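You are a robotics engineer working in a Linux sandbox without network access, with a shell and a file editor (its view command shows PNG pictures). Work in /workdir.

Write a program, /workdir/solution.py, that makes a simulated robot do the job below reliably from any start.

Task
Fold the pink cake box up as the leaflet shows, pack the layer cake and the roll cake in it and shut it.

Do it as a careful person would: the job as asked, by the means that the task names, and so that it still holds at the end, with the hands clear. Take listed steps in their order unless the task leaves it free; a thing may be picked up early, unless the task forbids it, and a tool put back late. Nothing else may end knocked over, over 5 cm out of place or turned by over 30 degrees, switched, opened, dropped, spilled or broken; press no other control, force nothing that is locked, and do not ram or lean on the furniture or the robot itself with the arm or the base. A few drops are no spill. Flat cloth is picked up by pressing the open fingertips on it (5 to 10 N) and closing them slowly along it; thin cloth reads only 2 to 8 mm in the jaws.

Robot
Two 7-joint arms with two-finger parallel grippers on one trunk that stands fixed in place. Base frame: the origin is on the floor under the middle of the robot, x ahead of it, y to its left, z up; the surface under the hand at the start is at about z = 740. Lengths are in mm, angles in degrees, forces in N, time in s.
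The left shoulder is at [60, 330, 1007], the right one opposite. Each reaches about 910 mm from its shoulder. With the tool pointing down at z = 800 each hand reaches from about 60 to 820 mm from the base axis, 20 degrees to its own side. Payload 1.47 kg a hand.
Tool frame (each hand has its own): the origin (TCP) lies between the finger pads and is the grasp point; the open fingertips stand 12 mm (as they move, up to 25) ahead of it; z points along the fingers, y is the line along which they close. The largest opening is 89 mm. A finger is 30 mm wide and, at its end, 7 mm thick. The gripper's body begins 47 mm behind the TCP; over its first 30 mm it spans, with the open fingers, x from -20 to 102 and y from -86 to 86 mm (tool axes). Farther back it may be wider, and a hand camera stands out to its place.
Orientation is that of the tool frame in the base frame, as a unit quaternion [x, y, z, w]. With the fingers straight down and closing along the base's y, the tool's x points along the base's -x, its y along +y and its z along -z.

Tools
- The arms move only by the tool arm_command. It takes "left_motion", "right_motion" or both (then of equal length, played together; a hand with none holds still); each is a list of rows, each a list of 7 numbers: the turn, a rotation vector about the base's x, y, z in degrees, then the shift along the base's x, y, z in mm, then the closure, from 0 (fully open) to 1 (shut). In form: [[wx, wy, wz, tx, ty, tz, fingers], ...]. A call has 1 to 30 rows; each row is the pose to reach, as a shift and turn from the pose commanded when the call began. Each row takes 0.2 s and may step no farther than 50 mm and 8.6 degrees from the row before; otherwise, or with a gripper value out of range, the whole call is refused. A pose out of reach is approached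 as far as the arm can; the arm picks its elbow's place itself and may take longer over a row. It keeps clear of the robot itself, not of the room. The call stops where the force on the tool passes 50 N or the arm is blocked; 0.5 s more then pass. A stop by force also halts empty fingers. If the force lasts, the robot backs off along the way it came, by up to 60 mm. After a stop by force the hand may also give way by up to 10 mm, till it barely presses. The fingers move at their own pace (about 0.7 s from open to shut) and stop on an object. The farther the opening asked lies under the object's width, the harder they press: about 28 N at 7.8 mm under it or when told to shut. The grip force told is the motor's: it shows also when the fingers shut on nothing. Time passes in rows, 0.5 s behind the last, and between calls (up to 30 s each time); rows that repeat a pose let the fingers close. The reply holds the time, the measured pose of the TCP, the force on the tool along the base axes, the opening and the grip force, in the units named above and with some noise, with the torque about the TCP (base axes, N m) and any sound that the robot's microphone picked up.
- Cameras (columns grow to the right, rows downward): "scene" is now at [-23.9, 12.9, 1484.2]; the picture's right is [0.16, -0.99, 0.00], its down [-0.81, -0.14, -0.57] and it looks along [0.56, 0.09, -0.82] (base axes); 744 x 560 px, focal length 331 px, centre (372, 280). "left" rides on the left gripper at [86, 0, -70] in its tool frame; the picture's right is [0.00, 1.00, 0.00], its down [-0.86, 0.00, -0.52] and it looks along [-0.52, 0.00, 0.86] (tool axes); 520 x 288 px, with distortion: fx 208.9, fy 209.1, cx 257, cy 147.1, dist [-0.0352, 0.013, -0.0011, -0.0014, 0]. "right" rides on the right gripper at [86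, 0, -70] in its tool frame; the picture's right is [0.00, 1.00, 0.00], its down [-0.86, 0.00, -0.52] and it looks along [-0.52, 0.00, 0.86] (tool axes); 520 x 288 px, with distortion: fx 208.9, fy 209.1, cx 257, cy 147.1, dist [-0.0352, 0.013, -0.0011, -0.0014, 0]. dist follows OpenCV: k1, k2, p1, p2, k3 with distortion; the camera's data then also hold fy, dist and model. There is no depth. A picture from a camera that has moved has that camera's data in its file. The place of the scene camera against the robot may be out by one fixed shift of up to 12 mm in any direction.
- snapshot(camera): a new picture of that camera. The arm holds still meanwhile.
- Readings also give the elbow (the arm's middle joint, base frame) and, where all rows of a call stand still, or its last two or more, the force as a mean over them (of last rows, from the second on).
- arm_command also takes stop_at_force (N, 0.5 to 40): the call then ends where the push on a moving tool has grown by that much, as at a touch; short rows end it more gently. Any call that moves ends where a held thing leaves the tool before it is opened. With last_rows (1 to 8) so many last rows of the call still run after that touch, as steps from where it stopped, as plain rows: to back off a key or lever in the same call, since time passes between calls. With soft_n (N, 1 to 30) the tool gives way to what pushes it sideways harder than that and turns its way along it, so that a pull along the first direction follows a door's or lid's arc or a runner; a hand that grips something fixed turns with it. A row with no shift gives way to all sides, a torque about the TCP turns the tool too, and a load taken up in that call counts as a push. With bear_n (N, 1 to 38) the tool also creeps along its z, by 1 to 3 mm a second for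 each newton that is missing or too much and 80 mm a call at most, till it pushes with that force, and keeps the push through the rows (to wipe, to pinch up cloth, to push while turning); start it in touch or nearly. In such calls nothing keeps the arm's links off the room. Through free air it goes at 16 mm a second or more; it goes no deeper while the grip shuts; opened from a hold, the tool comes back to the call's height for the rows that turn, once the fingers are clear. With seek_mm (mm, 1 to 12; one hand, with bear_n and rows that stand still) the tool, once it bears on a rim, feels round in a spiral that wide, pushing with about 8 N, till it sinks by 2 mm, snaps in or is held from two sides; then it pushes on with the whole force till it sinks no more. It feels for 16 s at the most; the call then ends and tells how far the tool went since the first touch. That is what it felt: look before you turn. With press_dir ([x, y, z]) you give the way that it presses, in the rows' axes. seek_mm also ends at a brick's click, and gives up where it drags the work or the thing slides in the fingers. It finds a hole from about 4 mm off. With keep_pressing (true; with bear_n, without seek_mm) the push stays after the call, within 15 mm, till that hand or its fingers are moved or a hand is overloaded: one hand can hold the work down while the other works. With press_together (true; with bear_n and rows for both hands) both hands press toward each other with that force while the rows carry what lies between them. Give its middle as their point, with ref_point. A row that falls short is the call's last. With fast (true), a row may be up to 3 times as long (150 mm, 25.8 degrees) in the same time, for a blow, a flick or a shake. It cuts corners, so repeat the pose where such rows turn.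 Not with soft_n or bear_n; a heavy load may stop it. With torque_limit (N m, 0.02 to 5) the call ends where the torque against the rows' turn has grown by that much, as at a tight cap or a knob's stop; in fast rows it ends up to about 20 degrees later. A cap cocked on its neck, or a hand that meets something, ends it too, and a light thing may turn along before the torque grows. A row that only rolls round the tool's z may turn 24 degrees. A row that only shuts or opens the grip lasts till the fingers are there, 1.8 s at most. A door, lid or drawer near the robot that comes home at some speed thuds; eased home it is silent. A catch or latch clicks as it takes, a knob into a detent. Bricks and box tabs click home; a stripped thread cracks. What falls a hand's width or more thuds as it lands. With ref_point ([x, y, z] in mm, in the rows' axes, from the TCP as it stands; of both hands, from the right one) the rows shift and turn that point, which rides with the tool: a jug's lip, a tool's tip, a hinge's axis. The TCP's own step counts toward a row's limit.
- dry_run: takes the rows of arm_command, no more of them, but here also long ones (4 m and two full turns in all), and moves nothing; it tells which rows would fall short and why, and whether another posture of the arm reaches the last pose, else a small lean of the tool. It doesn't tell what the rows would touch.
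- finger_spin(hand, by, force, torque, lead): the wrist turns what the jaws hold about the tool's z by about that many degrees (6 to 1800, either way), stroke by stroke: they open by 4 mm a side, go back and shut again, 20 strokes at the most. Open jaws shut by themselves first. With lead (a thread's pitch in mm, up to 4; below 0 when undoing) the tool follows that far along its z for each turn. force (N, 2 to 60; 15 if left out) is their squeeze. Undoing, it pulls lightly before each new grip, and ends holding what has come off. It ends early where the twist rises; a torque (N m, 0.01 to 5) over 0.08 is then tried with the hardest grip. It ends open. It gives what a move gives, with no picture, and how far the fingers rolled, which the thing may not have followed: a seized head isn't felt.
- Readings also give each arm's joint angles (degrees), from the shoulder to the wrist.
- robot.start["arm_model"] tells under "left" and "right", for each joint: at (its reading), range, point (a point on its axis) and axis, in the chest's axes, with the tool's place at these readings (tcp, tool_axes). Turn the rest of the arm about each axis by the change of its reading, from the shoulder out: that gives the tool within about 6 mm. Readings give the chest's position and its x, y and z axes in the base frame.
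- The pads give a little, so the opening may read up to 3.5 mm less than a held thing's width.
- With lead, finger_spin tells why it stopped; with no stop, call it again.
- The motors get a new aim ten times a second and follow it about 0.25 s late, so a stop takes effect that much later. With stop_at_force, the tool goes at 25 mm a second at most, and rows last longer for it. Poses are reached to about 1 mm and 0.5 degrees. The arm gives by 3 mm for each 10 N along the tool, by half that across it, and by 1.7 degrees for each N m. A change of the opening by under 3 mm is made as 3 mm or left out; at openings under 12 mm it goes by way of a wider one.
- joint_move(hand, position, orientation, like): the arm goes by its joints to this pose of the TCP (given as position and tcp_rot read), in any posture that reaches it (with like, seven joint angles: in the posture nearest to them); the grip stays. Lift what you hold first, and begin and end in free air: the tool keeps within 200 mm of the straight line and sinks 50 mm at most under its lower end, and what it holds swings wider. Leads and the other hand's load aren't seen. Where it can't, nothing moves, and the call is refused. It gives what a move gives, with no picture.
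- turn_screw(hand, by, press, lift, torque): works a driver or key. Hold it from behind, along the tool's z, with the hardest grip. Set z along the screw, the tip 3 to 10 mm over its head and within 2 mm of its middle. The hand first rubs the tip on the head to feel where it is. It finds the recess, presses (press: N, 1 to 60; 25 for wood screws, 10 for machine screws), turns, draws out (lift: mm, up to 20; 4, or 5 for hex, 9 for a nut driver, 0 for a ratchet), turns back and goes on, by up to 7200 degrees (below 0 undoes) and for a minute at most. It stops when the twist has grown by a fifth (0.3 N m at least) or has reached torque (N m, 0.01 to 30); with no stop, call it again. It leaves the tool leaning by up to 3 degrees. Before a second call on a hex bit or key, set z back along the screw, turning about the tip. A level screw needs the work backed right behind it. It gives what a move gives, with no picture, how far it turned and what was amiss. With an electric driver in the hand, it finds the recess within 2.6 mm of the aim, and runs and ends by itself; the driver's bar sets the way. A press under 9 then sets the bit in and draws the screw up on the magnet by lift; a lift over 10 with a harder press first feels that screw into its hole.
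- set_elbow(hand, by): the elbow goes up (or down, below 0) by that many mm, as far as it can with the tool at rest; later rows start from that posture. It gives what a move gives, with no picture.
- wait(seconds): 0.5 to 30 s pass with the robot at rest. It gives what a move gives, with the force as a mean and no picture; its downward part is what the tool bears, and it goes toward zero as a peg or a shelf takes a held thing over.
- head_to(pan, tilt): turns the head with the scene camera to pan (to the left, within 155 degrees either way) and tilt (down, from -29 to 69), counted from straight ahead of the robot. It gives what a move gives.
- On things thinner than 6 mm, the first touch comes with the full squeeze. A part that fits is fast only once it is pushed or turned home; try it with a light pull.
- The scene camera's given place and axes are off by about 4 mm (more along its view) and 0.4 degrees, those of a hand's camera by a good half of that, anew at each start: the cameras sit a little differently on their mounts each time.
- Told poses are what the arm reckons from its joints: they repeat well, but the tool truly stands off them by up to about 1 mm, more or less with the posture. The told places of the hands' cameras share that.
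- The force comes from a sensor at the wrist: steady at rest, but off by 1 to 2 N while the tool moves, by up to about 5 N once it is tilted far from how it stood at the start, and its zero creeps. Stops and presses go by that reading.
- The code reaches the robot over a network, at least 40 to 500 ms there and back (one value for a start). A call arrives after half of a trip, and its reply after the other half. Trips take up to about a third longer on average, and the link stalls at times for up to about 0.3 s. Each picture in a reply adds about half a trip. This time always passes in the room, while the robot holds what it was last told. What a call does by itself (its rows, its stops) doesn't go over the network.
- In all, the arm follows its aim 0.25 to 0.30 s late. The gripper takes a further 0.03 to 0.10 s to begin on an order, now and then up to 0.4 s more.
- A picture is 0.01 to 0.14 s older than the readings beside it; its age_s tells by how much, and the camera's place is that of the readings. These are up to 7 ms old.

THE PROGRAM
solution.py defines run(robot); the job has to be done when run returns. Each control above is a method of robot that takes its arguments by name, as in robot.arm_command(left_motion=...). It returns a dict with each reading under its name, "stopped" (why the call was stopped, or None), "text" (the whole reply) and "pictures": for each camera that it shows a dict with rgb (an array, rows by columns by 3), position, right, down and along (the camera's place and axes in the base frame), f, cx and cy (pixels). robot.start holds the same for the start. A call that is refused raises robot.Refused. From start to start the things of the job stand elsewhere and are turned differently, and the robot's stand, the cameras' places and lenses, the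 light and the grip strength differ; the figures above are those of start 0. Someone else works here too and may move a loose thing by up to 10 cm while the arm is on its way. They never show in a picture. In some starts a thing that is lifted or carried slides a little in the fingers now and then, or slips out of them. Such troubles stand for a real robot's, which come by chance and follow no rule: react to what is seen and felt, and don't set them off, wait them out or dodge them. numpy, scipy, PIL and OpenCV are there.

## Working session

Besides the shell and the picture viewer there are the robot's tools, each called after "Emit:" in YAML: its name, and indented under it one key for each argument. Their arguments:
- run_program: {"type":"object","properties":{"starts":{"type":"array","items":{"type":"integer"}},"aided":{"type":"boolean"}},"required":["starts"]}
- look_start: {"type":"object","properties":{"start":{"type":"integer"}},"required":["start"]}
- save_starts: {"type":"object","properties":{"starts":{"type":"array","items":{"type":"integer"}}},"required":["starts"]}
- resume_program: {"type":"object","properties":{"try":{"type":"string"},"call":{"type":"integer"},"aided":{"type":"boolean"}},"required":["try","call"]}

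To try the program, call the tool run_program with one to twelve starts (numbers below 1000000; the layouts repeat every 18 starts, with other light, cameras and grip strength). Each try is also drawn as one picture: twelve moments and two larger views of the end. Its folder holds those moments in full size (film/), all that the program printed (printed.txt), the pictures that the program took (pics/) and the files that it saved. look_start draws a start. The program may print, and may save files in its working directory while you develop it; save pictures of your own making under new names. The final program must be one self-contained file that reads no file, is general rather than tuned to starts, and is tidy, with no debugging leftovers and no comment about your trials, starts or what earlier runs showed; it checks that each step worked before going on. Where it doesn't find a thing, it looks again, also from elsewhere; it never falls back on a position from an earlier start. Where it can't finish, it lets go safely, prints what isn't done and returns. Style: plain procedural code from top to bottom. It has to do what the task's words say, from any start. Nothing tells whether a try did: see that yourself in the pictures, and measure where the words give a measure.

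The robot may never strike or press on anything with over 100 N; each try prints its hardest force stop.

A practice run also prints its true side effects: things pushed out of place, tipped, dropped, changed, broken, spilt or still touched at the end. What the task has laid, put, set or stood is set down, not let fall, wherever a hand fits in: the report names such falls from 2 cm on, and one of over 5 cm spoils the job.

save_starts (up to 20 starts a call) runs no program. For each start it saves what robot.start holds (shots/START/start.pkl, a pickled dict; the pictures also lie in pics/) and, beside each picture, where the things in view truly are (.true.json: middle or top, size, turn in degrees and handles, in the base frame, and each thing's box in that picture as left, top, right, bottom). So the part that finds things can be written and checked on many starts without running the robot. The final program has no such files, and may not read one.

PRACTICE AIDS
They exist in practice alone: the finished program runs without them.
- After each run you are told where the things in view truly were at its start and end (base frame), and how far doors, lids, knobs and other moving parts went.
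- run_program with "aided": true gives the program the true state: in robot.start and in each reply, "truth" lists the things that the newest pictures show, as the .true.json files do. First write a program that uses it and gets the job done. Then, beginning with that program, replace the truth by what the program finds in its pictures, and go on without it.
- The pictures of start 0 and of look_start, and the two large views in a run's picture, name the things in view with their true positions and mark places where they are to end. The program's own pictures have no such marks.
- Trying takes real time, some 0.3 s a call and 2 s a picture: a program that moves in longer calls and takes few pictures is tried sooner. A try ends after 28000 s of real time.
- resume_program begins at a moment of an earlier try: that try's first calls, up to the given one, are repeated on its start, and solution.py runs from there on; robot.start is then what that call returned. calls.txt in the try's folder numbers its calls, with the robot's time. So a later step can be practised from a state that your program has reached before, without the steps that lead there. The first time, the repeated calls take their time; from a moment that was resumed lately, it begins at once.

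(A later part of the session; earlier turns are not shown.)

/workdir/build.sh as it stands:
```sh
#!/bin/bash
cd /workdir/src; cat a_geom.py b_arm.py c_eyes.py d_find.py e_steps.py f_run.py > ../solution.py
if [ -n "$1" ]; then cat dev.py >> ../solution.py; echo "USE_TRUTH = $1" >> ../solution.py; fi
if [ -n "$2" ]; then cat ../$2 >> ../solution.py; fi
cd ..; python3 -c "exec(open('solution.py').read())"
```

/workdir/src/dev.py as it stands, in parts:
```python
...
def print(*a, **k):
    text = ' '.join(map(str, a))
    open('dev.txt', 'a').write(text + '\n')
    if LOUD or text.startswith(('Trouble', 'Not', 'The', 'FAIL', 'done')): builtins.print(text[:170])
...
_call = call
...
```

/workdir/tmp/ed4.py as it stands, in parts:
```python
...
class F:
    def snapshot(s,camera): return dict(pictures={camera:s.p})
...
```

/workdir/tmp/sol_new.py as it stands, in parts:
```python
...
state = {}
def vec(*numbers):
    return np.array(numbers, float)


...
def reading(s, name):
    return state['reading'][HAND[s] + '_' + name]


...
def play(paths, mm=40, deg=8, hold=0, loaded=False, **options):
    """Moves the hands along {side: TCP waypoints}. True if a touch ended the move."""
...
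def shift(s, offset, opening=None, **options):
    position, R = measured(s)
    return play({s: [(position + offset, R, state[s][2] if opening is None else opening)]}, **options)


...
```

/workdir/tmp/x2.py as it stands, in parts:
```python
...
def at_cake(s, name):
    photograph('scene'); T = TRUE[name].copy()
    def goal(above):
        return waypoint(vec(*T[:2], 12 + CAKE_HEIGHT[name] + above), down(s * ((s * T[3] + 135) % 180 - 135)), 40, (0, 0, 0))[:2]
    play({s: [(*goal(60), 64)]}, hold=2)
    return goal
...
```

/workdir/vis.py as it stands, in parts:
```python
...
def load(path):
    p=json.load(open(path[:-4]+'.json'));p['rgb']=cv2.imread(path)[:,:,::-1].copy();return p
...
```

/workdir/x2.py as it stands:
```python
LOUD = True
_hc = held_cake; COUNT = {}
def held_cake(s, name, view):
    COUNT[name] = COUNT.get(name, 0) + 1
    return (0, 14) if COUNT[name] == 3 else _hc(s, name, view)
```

```bash
cd /workdir; python3 - <<'E'
import json,glob
f=sorted(glob.glob('shots/1/**/*scene*.true.json',recursive=True))[0]
T=json.load(open(f)); T=T.get('things',T) if isinstance(T,dict) else T
for x in T:
    if x['name'] in('layer cake','roll cake'): print(x)
E
for r in 102 103 105 128 148 149; do for d in runs/${r}_*; do echo "$d: $(grep -v '^The box' $d/printed.txt | head -3 | cut -c1-210 | tr '\n' '|')"; done; done | head -40
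```

```text
{'name': 'layer cake', 'centre': [731.0, 365.0, 769.0], 'size': [140.0, 42.0, 34.0], 'yaw': -19.0, 'tilt': 0, 'foot_top_z': [752.0, 786.0], 'box': [187, 176, 228, 223]}
{'name': 'roll cake', 'centre': [679.0, -310.0, 769.0], 'size': [140.0, 42.0, 35.0], 'yaw': -159.0, 'tilt': 0, 'foot_top_z': [752.0, 787.0], 'box': [437, 174, 478, 217]}
runs/102_start0: layer 38/1.9 37/2.1 36/2.8 37/2.0 S5s1!38/1.8 s6!37/1.9 s4!38/2.2 S4!37/1.2 [140.0, 42.0, 34.0]|roll  38/0.9 37/2.0 S538/0.7 s3!38/0.8 37/1.1 S338/0.7 S538/0.7 S5!39/0.7 38/0.5 [140.0, 42.0, 35.0]|
runs/102_start1: layer 38/1.9 38/2.4 s5!38/1.8 38/1.8 37/2.1 s7!37/1.9 38/1.9 37/1.7 s6!38/1.8 38/2.0 s7!38/1.7 38/1.9 37/2.1 !38/1.9 37/1.9 s6!38/1.7 [140.0, 42.0, 34.0]|roll  38/1.0 S537/1.7 38/0.9 38/1.2 S538/0.7 38/0.5 S538/1.0 38/0.6 S538/1.0 36/2.2 38/0.6 [140.0, 42.0, 35.0]|
runs/102_start11: layer s1!37/1.7 s137/1.9 37/1.7 37/2.4 S4!36/1.6 [140.0, 42.0, 34.0]|roll  38/1.2 37/2.5 37/1.8 38/1.8 S538/0.9 38/0.7 37/1.3 s438/0.8 [140.0, 42.0, 35.0]|
runs/102_start24: layer 38/1.7 37/2.0 37/2.2 !38/2.2 37/2.1 S4!38/0.9 s5!36/1.6 S5!37/0.8 [140.0, 42.0, 34.0]|roll  38/1.4 38/2.2 S538/0.5 [140.0, 42.0, 35.0]|
runs/102_start4: layer 38/1.9 38/1.8 S4!37/0.8 [140.0, 42.0, 34.0]|roll  38/1.0 S438/0.9 S438/0.9 38/0.9 37/1.1 [140.0, 42.0, 35.0]|
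runs/102_start43: layer 38/2.1 38/2.2 S338/1.5 38/2.3 37/2.5 38/2.2 37/2.5 38/2.4 37/2.3 S437/1.4 [140.0, 42.0, 34.0]|roll  38/1.2 37/1.7 S4!38/0.6 38/0.4 [140.0, 42.0, 35.0]|
runs/102_start44: layer 38/1.4 38/1.8 38/1.6 38/2.0 38/1.9 38/2.3 s3!38/1.8 38/2.0 38/2.0 38/1.9 38/1.8 38/1.9 38/1.8 38/2.1 38/1.9 38/2.1 [140.0, 42.0, 34.0]|roll  38/1.0 38/1.2 39/1.2 38/1.2 39/1.3 38/1.8 39/1.3 38/1.5 39/1.2 38/1.3 s738/1.6 38/1.5 38/1.5 38/1.3 39/1.3 38/1.4 [140.0, 42.0, 35.0]|
runs/102_start45: layer s6!38/2.0 s7!38/2.0 !38/2.0 38/1.9 s3!38/2.4 37/2.4 s538/2.0 38/2.3 38/1.8 37/2.4 s4!38/1.9 36/2.6 37/2.1 37/2.7 s1!38/2.4 s1!38/2.1 [140.0, 42.0, 34.0]|roll  38/1.0 38/1.9 38/1.8 38/1.5 S5!38/0.4 [140.0, 42.0, 35.0]|
runs/102_start46: layer 37/2.3 37/1.9 S5s5!38/1.6 s4!37/1.4 S5!37/1.3 s7!37/1.6 S5!37/1.6 S5!37/1.1 S5!37/1.3 s4!37/1.4 S5!37/1.1 [140.0, 42.0, 34.0]|roll  38/1.3 37/1.9 37/2.0 S538/1.0 38/0.9 37/1.4 38/0.9 S538/0.7 S5!39/0.6 S538/0.5 [140.0, 42.0, 35.0]|
runs/102_start47: layer 38/1.5 38/1.9 38/1.8 38/1.8 38/2.1 38/2.2 38/2.3 S4!37/0.6 [140.0, 42.0, 34.0]|roll  38/1.3 38/1.5 s3!39/1.2 38/1.2 S538/1.0 38/1.2 39/1.5 38/1.4 S538/1.4 S5s4!38/0.3 [140.0, 42.0, 35.0]|
runs/102_start48: layer 38/1.8 38/1.9 37/2.7 38/2.1 37/2.0 37/2.7 37/2.2 S4!37/1.3 37/1.4 s6!37/1.5 37/1.9 s1!37/1.3 36/2.0 37/1.8 37/1.2 S5!38/0.8 [140.0, 42.0, 34.0]|roll  38/1.3 38/1.7 S538/1.6 38/1.5 S538/1.2 38/1.0 S5!38/0.2 [140.0, 42.0, 35.0]|
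runs/102_start6: layer 36/3.5 38/2.0 35/4.3 S3!37/1.2 !37/0.8 [140.0, 42.0, 34.0]|roll  S4!38/0.6 37/1.5 38/0.8 37/1.3 [140.0, 42.0, 35.0]|
runs/103_start1: layer air [-0.7 -0.7 -0.7] 2.2/6.6 2.5/5.8 2.5/5.9 2.2/7.1 2.5/6.5 2.5/6.3 2.2/6.9 2.5/6.2 2.5/5.9 2.2/7.3 2.5/6.8 2.5/5.8 2.2/7.2 2.5/6.1|roll  air [0.2 0.2 0.2] 2.8/6.6 2.3/6.9 2.8/6.4 2.8/6.1 2.3/7.2 2.8/6.3 2.8/6.0 2.3/7.4 2.8/6.8 2.8/5.9 2.8/5.7 2.3/7.0 2.8/6.0 2.8/6.0|
runs/103_start11: layer air [-0.6 -0.6 -0.6] 1.3/6.8 1.3/6.2 0.9/6.5 S5s5!0.5/2.4|roll  air [0.3 0.3 0.3] 1.5/7.2 1.9/6.8 1.9/7.5 1.9/6.7 1.9/7.1 1.9/6.8 1.9/7.0 1.9/7.0 1.9/6.6 1.9/7.1 1.9/6.7 1.5/7.0 1.5/7.4 1.5/6.2|
runs/103_start4: layer air [-0.6 -0.6 -0.6] 1.4/7.3 1.4/5.7 S50.4/3.1|roll  air [0.4 0.4 0.4] 1.8/7.2 1.8/7.4 1.8/6.7 1.8/6.8 1.8/7.2 2.1/6.3 1.8/6.9 1.8/7.2 1.8/7.2 1.8/6.4 1.8/6.4 1.8/7.2 1.8/7.0 1.8/7.2|
runs/103_start43: layer air [-0.7 -0.7 -0.7] 2.4/8.1 2.0/8.2 2.4/7.5 2.0/8.5 2.4/7.1 2.4/7.1 2.4/7.3 2.4/6.9 2.0/8.5 2.4/7.2 2.4/7.1 2.4/6.9 2.4/6.8 2.4/7.2|roll  air [0.4 0.4 0.4] 2.3/6.5 1.8/6.6 2.3/5.8 2.3/6.0 2.3/5.3 2.3/5.5 1.8/5.8 2.3/6.2 2.3/5.6 2.3/5.8 2.3/5.8 2.3/5.6 1.8/6.2 1.8/5.9|
runs/103_start6: layer air [-0.6 -0.6 -0.6] 1.4/7.8 1.4/6.3 S50.4/2.2|roll  air [0.4 0.4 0.4] S50.4/1.9|
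runs/105_start11: layer air [0.2] 1.0/6.8 S5!0.2/1.5|roll  air [0.2] S5!-0.6/0.1|
runs/105_start4: layer air [0.3] S5!0.3/1.5|roll  air [0.3] 1.4/7.6 1.7/6.6 1.7/7.0 1.7/6.8 1.7/6.9 1.4/7.4 1.7/6.5 1.4/6.8 1.4/7.5 1.7/7.0 1.7/6.3 1.4/6.5 1.4/6.9 1.7/6.0 1.7/6.4 1.4/6.8|
runs/105_start6: layer air [0.3] 0.7/5.2 S5!-1.0/2.8|roll  air [0.3] 1.0/6.6 S50.7/0.9|
runs/128_start11: layer 2.0s:1.0/7.1 1.8s:1.4/6.5 1.1s:1.4/7.0 1.4s:-0.1/2.2|roll  1.6s:2.0/9.2 1.7s:2.0/9.2 1.6s:2.0/9.4 1.5s:2.0/9.2 1.6s:2.0/9.2 1.6s:2.0/9.1 1.9s:2.0/9.1 1.7s:2.0/9.4 1.7s:2.0/9.2 1.6s:2.0/9.1 1.6s:2.0/8.8 1.7s:2.0/9.6|done layer [274.1 246.2 -23. ] roll  [ -67.8 -325.5   72. ]|
runs/128_start12: layer 1.1s:1.4/7.2 1.1s:0.4/1.6|roll  1.7s:1.4/9.9 1.7s:2.1/9.0 1.9s:2.1/9.0 1.8s:2.1/8.3 1.7s:2.1/9.0 1.7s:2.1/9.0 1.9s:2.1/8.5 1.9s:2.1/9.3 1.7s:2.1/9.1 1.6s:2.1/9.1 1.7s:2.1/9.0 2.1s:1.4/9.0|done layer [ 33.4 333.   86. ] roll  [ 202.6 -342.7  -86. ]|
runs/128_start4: layer 1.4s:1.3/7.3 1.4s:1.3/6.5 1.6s:1.3/6.8 2.0s:1.7/5.9 1.5s:1.7/6.0 2.0s:1.3/6.5 1.3s:1.3/6.7 1.2s:1.3/6.0 S12.7s:0.0/2.8|roll  1.3s:2.3/8.0 1.3s:2.0/9.1 2.1s:2.3/7.9 2.0s:2.0/8.4 2.0s:2.3/7.5 2.0s:2.0/8.5 1.3s:2.0/9.2 2.0s:2.3/7.8 1.8s:2.0/8.5 2.1s:2.3/7.5 2.0s:2.0/8.7 2.1s:2.3/7.3|done layer [-23.9 429.6 -42. ] roll  [ 226.1 -210.4  -47. ]|
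runs/128_start6: layer 1.2s:0.3/1.6|roll  1.8s:1.6/6.7 2.0s:1.6/7.1 2.2s:1.3/6.7 1.5s:1.3/7.2 S12.5s:0.3/2.0|done layer [ -7.6 356.7  56. ] roll  [ 153.7 -278.4   13. ]|
runs/148_start1: l C33[35.2/5.5] |r |m |r |m 34.7/4.6|r C33[34.7/4.3] |r |m |r |m 34.7/4.6|
runs/148_start11: l C33[33.9/4.3] |r 6s:33.9/3.7>33.9/3.5 C29[30.4/5.9] |m |r |m 30.4/6.4|r C33[32.8/1.8] |r 8s:32.8/2.1>32.8/2.2 C27[28.9/8.9] 3s:28.9/8.8>28.9/8.6 6s:28.9/9.2>28.9/8.7 9s:28.9/8.7>28.9/8.7 12s:28.9/8.5>28.9/8.7 15s:28.9/8.7>28.9/9.3 18s:28.9/9.0>28.9/9.3 21s:28.9/9.1>28.9/9.2 24s:2|
runs/148_start19: l C33[35.3/5.3] |r |m |r |m 35.3/5.2|r C33[35.3/4.3] |r 3s:35.3/4.2>35.3/4.6 |m |r |m 35.0/4.7|
runs/148_start217: l C33[33.9/2.8] |r 7s:33.6/3.4>33.6/2.4 C27[28.7/7.0] |m |r |m 28.7/7.4|r C33[33.1/1.7] |r 8s:33.1/1.6>33.1/1.7 C26[28.4/9.0] 2s:28.4/8.5>28.4/8.5 6s:28.4/8.7>28.4/8.5 9s:28.4/8.4>28.4/8.9 12s:28.4/8.4>28.4/9.1 15s:28.4/9.3>28.4/8.4 18s:28.4/8.4>28.4/9.0 21s:28.4/8.9>28.4/8.9 24s:2|
runs/148_start24: l C33[34.5/6.2] |r |m |r |m 33.9/6.4|r C33[34.5/5.5] |r |m |r |m 34.5/6.2|
runs/148_start320: l C33[33.5/3.5] |r 6s:33.5/3.8>33.5/4.0 C30[31.2/7.0] 3s:31.2/7.7>31.2/7.7 6s:31.2/8.0>31.2/7.4 |m |r |m 31.2/7.8|r C33[34.3/5.5] |r |m |r |m 34.3/6.0|
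runs/148_start322: l C33[34.0/6.4] |r |m |r |m 34.4/6.7|r C33[32.8/0.9] |r 3s:32.8/0.9>32.8/0.6 C25[26.8/9.5] 3s:26.8/9.8>26.8/9.7 7s:26.8/9.4>26.8/9.3 11s:26.8/9.4>26.8/9.2 15s:26.8/9.4>26.8/9.8 19s:26.8/9.3>26.8/9.2 23s:26.8/9.5>26.8/9.5 27s:26.8/9.7>26.8/9.4 31s:|
runs/148_start4: l C33[32.6/4.5] |r 7s:32.6/3.5>32.6/3.7 C29[29.9/7.7] 3s:29.9/8.0>29.9/7.5 |m |r |m 29.9/8.3|r C33[34.3/5.5] |r |m |r |m 34.0/4.3|
runs/148_start42: l C33[34.0/5.9] |r |m |r |m 34.4/6.3|r C33[34.9/4.8] |r |m |r |m 34.9/4.9|
runs/148_start6: l C33[32.6/1.5] |r 8s:32.6/1.8>32.6/1.6 C26[27.2/7.3] |m |r |m 27.2/7.7|r C33[33.3/1.1] |r 9s:33.3/1.3>33.3/1.3 C26[27.5/9.5] 3s:27.5/8.8>27.5/9.0 6s:27.5/9.0>27.5/9.7 10s:27.5/9.1>27.5/9.1 14s:27.5/9.2>27.5/9.0 18s:27.5/9.1>27.5/9.1 21s:27.5/9.5>27.5/9.0 25s:27.5/9.3>27.5/9.4 28s:|
runs/149_start11: l A0.5/0.9! C0.8/3.2! B1.3/6.0 A0.5/1.6! B0.0/2.5! C1.2/3.5!|r A-0.6/2.4! C0.0/3.1! B1.3/3.8 B0.1/6.8 A1.3/3.6 C0.9/2.5! B1.5/5.2 C1.1/5.9 A0.8/2.1! A1.4/6.8 C1.4/6.8 B1.4/6.6 C1.4/7.2 A1.4/6.4 B1.4/6.5|
runs/149_start217: l B0.5/1.6! A1.7/4.4 C0.3/1.8! A1.5/4.0! B1.8/7.6 C2.1/6.9 C2.1/6.8 B1.8/7.8 A1.8/7.2 C1.8/7.2 B1.8/7.7 A2.1/6.9 A2.1/6.8 C1.8/7.5 B1.8/8.0|r A0.2/1.1! C0.8/2.8! B1.1/5.1 C0.5/2.8! B1.7/4.7 A0.8/3.5 C1.1/3.0! B1.9/5.1 A1.3/6.0 A1.6/5.6 B1.3/6.3 C1.6/6.2 C1.6/5.2 A1.6/6.0 B1.9/4.8|
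runs/149_start320: l A1.7/6.2 B1.7/6.0 C1.7/5.4 A1.3/6.0 B1.3/6.0 C1.7/5.8 B1.7/5.5 C1.7/5.8 A1.7/5.8 C1.7/5.7 B1.7/5.7 A1.7/6.1 C1.7/5.8 B1.7/5.2 A1.7/5.4|r C1.3/6.2 A1.3/5.9 B1.3/6.3 A2.1/5.1 C1.3/6.5 B1.7/6.1 C1.7/5.7 B1.7/5.8 A1.7/5.6 B1.7/6.0 A1.7/5.6 C1.7/5.5 C1.7/5.7 A1.7/5.6 B1.7/5.7|
runs/149_start322: l A1.4/5.2 C1.0/5.2 B1.8/4.6 C1.4/4.9 A0.6/2.5! B1.6/5.4 A1.6/5.4 B1.6/5.3 C1.6/5.8 A1.6/5.1 B1.6/5.5 C1.6/5.7 A1.6/4.9 B1.6/5.9 C1.6/5.4|r C1.0/4.6 B1.4/3.6 A0.6/0.6! B0.8/2.5! A1.6/5.1 C0.4/2.0! B1.0/3.8 A1.4/3.6 C1.0/4.2 B1.0/3.7 A1.4/3.2! C1.8/6.8 B1.4/7.2 A1.8/7.2 C1.8/5.8|
runs/149_start4: l B0.7/1.0! C0.7/3.1! A1.6/4.8 C1.6/5.3 B0.3/2.5! A1.2/5.2 C1.2/5.2 B1.2/4.9 A1.2/5.4 B0.6/1.2! A1.5/5.2 C1.2/5.7 A1.5/5.5 B1.5/5.2 C1.5/4.8|r B0.7/2.0! A1.3/4.5 C0.0/2.7! C1.3/4.0 B1.3/4.3 A1.3/4.3 C1.0/4.8 B1.3/4.0 A1.0/5.1 A1.3/3.9 C1.3/3.8 B1.0/4.8 A1.3/4.2 B1.3/3.8 C0.3/2.5!|
runs/149_start6: l A0.7/1.0! C0.7/3.5! B1.3/7.3 C1.6/6.7 A1.3/7.2 B1.3/6.9 B0.3/1.6! C0.2/1.9! A0.5/2.1!|r C0.0/0.8! B-0.7/5.5 A-0.4/5.0 B0.7/1.4! A1.3/4.2 C0.6/2.2! C0.9/2.1!|
```

```bash
cd /workdir; for r in 093 094 098 127; do d=$(ls -d runs/${r}_* | head -1); echo "=== $d"; awk '/^USE_TRUTH/{f=1} f' $d/solution.py | tail -n 22 | cut -c1-230; for d in runs/${r}_*; do echo "$d: $(grep -v '^The box' $d/printed.txt | head -2 | cut -c1-330 | tr '\n' '|')"; done; done
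```

```text
=== runs/093_start11
        up = next(x for x in t if x['name'] == name)['centre'][2] - c['centre'][2]
        W, F = np.mean(ws, 0); est = W + F / 0.6
        out.append('%s%s%s:%.1f/%.0f' % (k, S, '' if up > 11 else '!', F, est))
        if adapt and est < w0 - 1.6: w0 = est + 0.5
        resync(s); _call('arm_command', **{HAND[s] + '_motion': [[0, 0, 0, *((p - state[s][0]) * f).tolist(), 1 - w / 89] for f in (0.4, 0.7, 0.95)]})
        raw(s, [(50, 0)]); resync(s); state[s] = (*state[s][:2], 50)
      if w0 < 31: break
    print(name, ' '.join(out))
    shift(s, vec(0, 0, 80), 56)
def direct(d): return lambda s, w0: (rawv(s, [(w0 - d, -0.5)] * 8), w0 - d)
def eased(d, z): return lambda s, w0: (rawv(s, [(w0 - d, z)] + [(w0 - d + 1.4, -0.5)] * 7), w0 - d + 1.4)
def slide(d):
    def way(s, w0):
        p, R, _ = state[s]; w = w0 - d
        play({s: [(p + (0, 0, 35), R, 50)]}); play({s: [(p + (0, 0, 35), R, 22)]}, hold=1); play({s: [(p + (0, 0, 35), R, w)]}, hold=1)
        return rawv(s, [(w, -3 * k) for k in range(1, 13)] + [(w, -36)] * 6), w
    return way
def pack_and_shut():
  for s, name, depth in ((1, 'layer cake', 25), (-1, 'roll cake', 22)):
    trial_series(s, name, depth, dict(H=eased(6.5, -0.5), I=eased(6.5, -3)), 10)
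    trial_series(s, name, depth, dict(J=slide(6.5)), 10)
  stand_aside(); call('head_to', pan=150, tilt=-20)
runs/093_start11: 
runs/093_start4: 
runs/093_start6: 
=== runs/094_start11
            if j < 2: S += rawv(s, [(w, 0)]).lower()
        t = state['reading']['truth']; t = t.get('things', t) if isinstance(t, dict) else t
        up = next(x for x in t if x['name'] == name)['centre'][2] - c['centre'][2]
        W, F = np.mean(ws, 0); est = W + F / 0.6
        out.append('%s%s%s:%.1f/%.0f' % (k, S, '' if up > 11 else '!', F, est))
        if adapt and est < w0 - 1.6: w0 = est + 0.5
        resync(s); _call('arm_command', **{HAND[s] + '_motion': [[0, 0, 0, *((p - state[s][0]) * f).tolist(), 1 - w / 89] for f in (0.4, 0.7, 0.95)]})
        raw(s, [(50, 0)]); resync(s); state[s] = (*state[s][:2], 50)
      if w0 < 31: break
    print(name, ' '.join(out))
    shift(s, vec(0, 0, 80), 56)
def staged(*ds):
    def way(s, w0):
        out = ''
        for d in ds:
            S = rawv(s, [(w0 - d, 0)] * 6); out += '[%s%s]' % (S + ' ' * bool(S), '%.1f' % (reading(s, 'gripper_width') - w0 + d))
        return out, w0 - ds[-1]
    return way
def pack_and_shut():
  for s, name, depth, way in ((1, 'layer cake', 25, dict(K=staged(0.2, 3.3, 6.4))), (-1, 'roll cake', 22, dict(L=staged(2.5, 6.5)))):
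    trial_series(s, name, depth, way, 20)
  stand_aside(); call('head_to', pan=150, tilt=-20)
runs/094_start11: 
runs/094_start4: 
runs/094_start6: 
=== runs/098_start11
USE_TRUTH = False
exec(open('/workdir/xg0.py').read())
print = builtins.print
def fastG(n, d=9.8, back=3.2):
    def way(s, w0):
        t0 = state['reading']['time_s']
        rawv(s, [(46, 4)])
        S = rawv(s, [(w0 - d if i < n else w0 - d + back, -0.5 * (i + 1)) for i in range(8)]); w = reading(s, 'gripper_width'); f = reading(s, 'gripper_force')
        return S + '(%.1f %.1f)' % (w - w0 + d - back, f), w0 - d + back
    return way
def pack_and_shut():
  for s, name, depth in ((1, 'layer cake', 24), (-1, 'roll cake', 21)):
    trial_series(s, name, depth, dict(a=fastG(1), b=fastG(2)), 8)
  stand_aside(); call('head_to', pan=150, tilt=-20); photograph('scene')
runs/098_start11: layer cake a(-1.1 7.0)!:5.5/43 b(-0.3 0.1)!:1.0/37 a(1.0 4.9):4.1/38 b(-0.6 7.6)!:6.6/41 a(0.6 5.2):3.4/37 b(1.4 4.8):2.4/36 a(-0.2 7.2)!:6.6/40 b(0.6 3.0)!:1.9/33 a(0.6 1.6)!:1.2/30 bS8(1.8 5.1):3.0/30|roll cake a(-1.1 5.9)!:5.9/44 b(-1.1 6.1):5.7/44 a(-1.1 6.3):5.4/43 b(0.1 2.5):2.7/40 a(-0.7 7.0)!:6.8/44 b(0.5 2.0):1.9/38 a(-0.2 6.6)!:7.0/43 b(-0.6 8.2)!:7.5/43 a(0.6 2.1):1.9/35 b(1.3 4.2):4.0/37 a(0.1 3.0):3.1/34 b(0.5 2.9):2.1/33 a(1.6 4.7):4.1/35 b(0.8 3.6):1.7/31 a(2.0 3.1):3.7/31 b(0.9 2.6):1.9/29|
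runs/098_start4: layer cake a(-1.1 6.9)!:6.0/44 b(-1.4 7.3)!:3.4/41 a(0.3 0.2)!:0.3/36 b(0.8 3.1):2.7/35 a(-1.2 6.5)!:6.5/40 b(-0.9 6.9)!:5.9/39 a(-0.2 0.2)!:0.9/32 b(1.4 4.2):4.2/34 a(0.7 2.7):2.8/31 b(1.4 4.6):2.8/31 a(-1.0 6.0)!:5.9/35 b(0.7 3.6):3.0/31 a(-1.0 6.8)!:6.2/35 b(-1.0 6.5)!:5.7/34 a(1.1 2.1):1.7/29 b(1.3 4.1):3.8/31|roll cake a(-1.1 6.8)!:5.7/44 b(-1.1 6.2)!:6.0/44 a(-1.1 5.3)!:5.7/44 b(-1.4 7.1)!:6.7/45 a(-1.1 5.7)!:5.8/44 b(-1.1 6.1)!:5.9/44 a(-1.1 6.3)!:5.4/43 b(-1.1 6.0)!:5.7/44 a(-1.1 5.7)!:5.7/44 b(-1.1 5.8)!:5.6/44 a(0.6 4.0):3.9/42 b(0.6 2.3):2.0/39 a(0.4 4.6)!:4.7/41 b(1.0 3.6):3.0/39 a(-1.0 5.7)!:6.2/43 b(-1.3 7.2)!:7.1/43|
runs/098_start6: layer cake a(-1.1 7.3)!:5.7/43 b(3.0 0.0)!:0.9/38 a(-4.2 13.2)!:2.0/35 b(0.6 5.7)s2s1!:2.5/34 a(0.4 2.2)!:1.8/31 b(1.0 4.3):3.4/31 a(1.7 7.6)s2!:1.8/28 b(0.8 4.0):3.5/29|roll cake a(1.7 5.3):1.0/37 b(-0.7 8.1)!:7.9/43 a(0.6 1.6):1.5/34 b(-0.2 6.3):5.9/37 a(0.9 1.5):1.7/31 b(0.2 2.4):2.1/29|
=== runs/127_start11
        if v == 'yaw25': R = down(yaw + 25 * sign)
        if v == 'roll20': R = down(yaw, 0, 20 * sign); P[2] += 8
        if v == 'pitch35': R = down(yaw, 35); P[2] += 4
        if v == 'end': P += turn(yaw) @ vec(76 * sign, 0, 0)
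        if v == 'high': P[2] = 12 + CAKE_HEIGHT[name] - (6 if s > 0 else 18)
        p, R, _ = waypoint(P, R, 40, (0, 0, 0))
        play({s: [(p, R, 66)]}, hold=2, mm=25)
        if v.startswith('board'):
            play({s: [(p, R, 46)]}, hold=2)
            shift(s, vec(0, 0, -16), 46, stop_at_force=2.5); shift(s, vec(0, 0, -0.5 if v == 'board4' else -2.5), 46)
        t0 = state['reading']['time_s']; w = w0 - 8.4
        S = rawv(s, [(w, 0)]); dt = state['reading']['time_s'] - t0; a = (reading(s, 'gripper_width') - w, reading(s, 'gripper_force'))
        call('wait', seconds=1.5); fz = reading(s, 'force')[2]
        if v.startswith('board'): rawv(s, [(w, 4)]); call('wait', seconds=1.5)
        F = np.mean([call('wait', seconds=0.5)[HAND[s] + '_gripper_force'] for _ in range(2)])
        est = reading(s, 'gripper_width') + F / 0.7
        out[v].append('%s(%.1fs %.1f/%.1f>%.1f/%.1f%s)' % (S, dt, *a, reading(s, 'gripper_width') - w, F, ' z%.0f' % fz if v[0] == 'b' else ''))
        if est < w0 - 2.5: w0 = round(est + 0.5); out[v][-1] += 'D'
        rawv(s, [(66, 0)]); resync(s); state[s] = (*state[s][:2], 66)
    for v in V: print(name[:5], v, ' '.join(out[v]))
    shift(s, vec(0, 0, 80), 66)
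  stand_aside(); call('head_to', pan=150, tilt=-20); photograph('scene'); photograph('left'); photograph('right')
runs/127_start11: done layer [270.9 250.5 -44. ] roll  [ -74.3 -341.5   46. ]|
runs/127_start12: Not done: could not find the things (a hand fell short of its pose); the steps after it are left undone.|The right hand could not move away freely: a hand fell short of its pose|
```

```bash
cd /workdir
cat xf0.py - > tmp/x2.py <<'E'
def pack_and_shut():
    s, name = 1, 'layer cake'
    p, R = at_cake(s, name)(-26); play({s: [(p, R, 64)]}, mm=15, hold=2)
    def go(o, hold=2, dz=0, **k): return play({s: [(p + (0, 0, dz), R, o)]}, hold=hold, **k)
    robot = state['robot'].robot; out = []; cal = []
    for o in (46, 42, 38, 34, 30, 26):
        go(o, 2, 40); cal.append((reading(s, 'gripper_width'), robot.snapshot(camera='left')['pictures']['left']['rgb'][60:288, 130:390].copy()))
    go(60, 2, 40)
    for k, asked in enumerate([39] * 14 + [33] * 8):
        go(89, 2, 3.0)
        t0 = state['reading']['time_s']
        go(asked, 0, 0)
        series = [(state['reading']['time_s'] - t0, reading(s, 'gripper_width'), reading(s, 'gripper_force'))]
        pics = []
        for _ in range(12):
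            r = robot.snapshot(camera='left'); P = r['pictures']['left']
            pics.append((r.get('time_s'), P.get('age_s'), P['rgb'][60:288, 130:390].copy()))
        _call('wait', seconds=0.5); series.append((state['reading']['time_s'] - t0, reading(s, 'gripper_width'), reading(s, 'gripper_force')))
        out.append((asked, t0, series, pics)); pickle.dump((cal, out), open('series.pkl', 'wb'))
    go(56); shift(s, vec(0, 0, 80), 56)
E
./build.sh False tmp/x2.py
```

```text
(no output)
```

Emit:
run_program:
  starts: [11,217]
  aided: true

```text
start 11: the program ran to its end; ended at 132 s after 356 calls; force stops 0; side effects: layer cake broken; picture: runs/156_start11/film.png
truly, at the start (base frame, mm): pink cake box middle [448.0, -61.0, 741.0], turned -58.0 degrees; layer cake middle [550.0, 293.0, 769.0], turned 99.0 degrees; pink cake box inside top [451.0, -59.0, 742.0], turned -58.0 degrees; roll cake middle [561.0, -373.0, 769.0], turned 14.0 degrees; pink cake box left back ear middle [461.0, 91.0, 741.0], turned to 0.0 degrees (shut 90.0, open 0.0); pink cake box left lid wing middle [548.0, 131.0, 741.0], turned to 0.0 degrees (shut 90.0, open 0.0); pink cake box left outer wall middle [382.0, 45.0, 741.0], turned to 0.0 degrees (shut 90.0, open 0.0); pink cake box right front ear middle [435.0, -212.0, 741.0], turned to -0.0 degrees (shut 90.0, open 0.0); pink cake box left wall top middle [365.0, 72.0, 741.0], turned to 0.0 degrees (shut 90.0, open 0.0); pink cake box back wall middle [526.0, -12.0, 741.0], turned to -0.0 degrees (shut 90.0, open 0.0); pink cake box left inner wall middle [349.0, 98.0, 741.0], turned to 0.0 degrees (shut 90.0, open 0.0); pink cake box lid middle [604.0, 37.0, 741.0], turned to 0.0 degrees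 (shut 90.0, open 0.0); pink cake box right inner wall middle [547.0, -219.0, 741.0], turned to 0.0 degrees (shut 90.0, open 0.0); pink cake box right wall top middle [530.0, -193.0, 741.0], turned to 0.0 degrees (shut 90.0, open 0.0); pink cake box right outer wall middle [514.0, -167.0, 741.0], turned to 0.0 degrees (shut 90.0, open 0.0); red work board middle [561.0, -373.0, 746.0], turned 14.0 degrees
truly, at the end (base frame, mm): pink cake box middle [448.0, -61.0, 741.0], turned -58.0 degrees; pink cake box right front ear middle [435.0, -212.0, 741.0], turned to -0.0 degrees (shut 90.0, open 0.0); pink cake box front wall middle [369.0, -109.0, 741.0], turned to 0.0 degrees (shut 90.0, open 0.0); pink cake box left inner wall middle [349.0, 98.0, 741.0], turned to 0.0 degrees (shut 90.0, open 0.0)
truly, parts that move: pink cake box left back ear turns from 90 (shut) to 0 (open) degrees: 0 at the start, 0 to 0 on the way, 0 at the end; pink cake box left lid wing turns from 90 (shut) to 0 (open) degrees: 0 at the start, 0 to 0 on the way, 0 at the end; pink cake box left outer wall turns from 90 (shut) to 0 (open) degrees: 0 at the start, 0 to 0 on the way, 0 at the end; pink cake box right front ear turns from 90 (shut) to 0 (open) degrees: -0 at the start, -0 to -0 on the way, -0 at the end; pink cake box left wall top turns from 90 (shut) to 0 (open) degrees: 0 at the start, 0 to 0 on the way, 0 at the end; pink cake box back wall turns from 90 (shut) to 0 (open) degrees: -0 at the start, -0 to -0 on the way, -0 at the end; pink cake box left inner wall turns from 90 (shut) to 0 (open) degrees: 0 at the start, 0 to 0 on the way, 0 at the end; pink cake box lid turns from 90 (shut) to 0 (open) degrees: 0 at the start, 0 to 0 on the way, 0 at the end
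The box is folded, packed and shut.

start 217: the program ran to its end; ended at 132 s after 356 calls; force stops 0; side effects: layer cake broken; picture: runs/156_start217/film.png
truly, at the start (base frame, mm): pink cake box middle [550.0, -13.0, 741.0], turned -92.0 degrees; layer cake middle [731.0, 365.0, 769.0], turned -19.0 degrees; pink cake box inside top [554.0, -13.0, 742.0], turned -92.0 degrees; roll cake middle [679.0, -310.0, 769.0], turned -159.0 degrees; pink cake box right front ear middle [454.0, -131.0, 741.0], turned to -0.0 degrees (shut 90.0, open 0.0); pink cake box right inner wall middle [542.0, -200.0, 741.0], turned to 0.0 degrees (shut 90.0, open 0.0); pink cake box right wall top middle [544.0, -169.0, 741.0], turned to 0.0 degrees (shut 90.0, open 0.0); pink cake box right outer wall middle [545.0, -138.0, 741.0], turned to 0.0 degrees (shut 90.0, open 0.0); pink cake box front wall middle [458.0, -9.0, 741.0], turned to 0.0 degrees (shut 90.0, open 0.0); pink cake box right back ear middle [636.0, -138.0, 741.0], turned to 0.0 degrees (shut 90.0, open 0.0); red work board middle [679.0, -310.0, 746.0], turned -159.0 degrees
truly, at the end (base frame, mm): 
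truly, parts that move: pink cake box right front ear turns from 90 (shut) to 0 (open) degrees: -0 at the start, -0 to -0 on the way, -0 at the end; pink cake box right inner wall turns from 90 (shut) to 0 (open) degrees: 0 at the start, 0 to 0 on the way, 0 at the end; pink cake box right wall top turns from 90 (shut) to 0 (open) degrees: 0 at the start, 0 to 0 on the way, 0 at the end; pink cake box right outer wall turns from 90 (shut) to 0 (open) degrees: 0 at the start, 0 to 0 on the way, 0 at the end; pink cake box front wall turns from 90 (shut) to 0 (open) degrees: 0 at the start, 0 to 0 on the way, 0 at the end; pink cake box right back ear turns from 90 (shut) to 0 (open) degrees: 0 at the start, 0 to 0 on the way, 0 at the end; pink cake box left front ear turns from 90 (shut) to 0 (open) degrees: -0 at the start, -0 to -0 on the way, -0 at the end; pink cake box left inner wall turns from 90 (shut) to 0 (open) degrees: 0 at the start, 0 to 0 on the way, 0 at the end
The box is folded, packed and shut.
```

```bash
cd /workdir && cat tmp/ts.py && ls runs/156_start*
```

```text
import pickle,sys,numpy as np,cv2,re
from PIL import Image, ImageDraw
def gap_series(run):
    out=pickle.load(open(f'/workdir/runs/{run}/series.pkl','rb'))
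    calls=[l.split() for l in open(f'/workdir/runs/{run}/calls.txt')]
    snaps=[float(c[1]) for c in calls if c[3]=='snapshot']
    ref=cv2.cvtColor(out[0][3][-1][2],cv2.COLOR_RGB2GRAY).astype(np.float32)
    # finger knuckle templates
    boxes=[(165,200,30,75),(165,200,185,230)]
    def measure(im):
        g=cv2.cvtColor(im,cv2.COLOR_RGB2GRAY).astype(np.float32); xs=[]
        for y0,y1,x0,x1 in boxes:
            T=cv2.resize(ref[y0:y1,x0:x1],None,fx=6,fy=6,interpolation=cv2.INTER_CUBIC)
            I=cv2.resize(g[y0-8:y1+8,x0-28:x1+28],None,fx=6,fy=6,interpolation=cv2.INTER_CUBIC)
            m=cv2.matchTemplate(I,T,cv2.TM_CCOEFF_NORMED); y,x=np.unravel_index(m.argmax(),m.shape)
            if 0<x<m.shape[1]-1: a,b,c=m[y,x-1:x+2]; x=x+0.5*(a-c)/(a-2*b+c)
            xs.append(x/6-28)
        return xs[1]-xs[0]
    res=[]
    for asked,t0,S,pics in out:
        ts=[t for t in snaps if t>=t0+S[0][0]-0.06][:len(pics)]
        res.append((asked,S,[((p[0] if p[0] else t)-p[1]-t0,measure(p[2])) for t,p in zip(ts,pics)]))
    k=np.polyfit([r[2][-1][1] for r in res],[r[1][-1][1] for r in res],1)
    return [(a,S,[(t,np.polyval(k,g)) for t,g in P]) for a,S,P in res]
if __name__=='__main__':
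  for run in sys.argv[1:]:
    print(run)
    for a,S,P in gap_series(run):
        print('%.1f'%a,'t%.2f w%.1f F%.1f |'%S[0],' '.join('%.2f:%.1f'%p for p in P),'| w%.1f F%.1f'%S[-1][1:])
runs/156_start11:
calls.txt
dev.txt
film
film.png
log.pkl
pics
printed.txt
series.pkl
solution.py

runs/156_start217:
calls.txt
dev.txt
film
film.png
log.pkl
pics
printed.txt
series.pkl
solution.py
```

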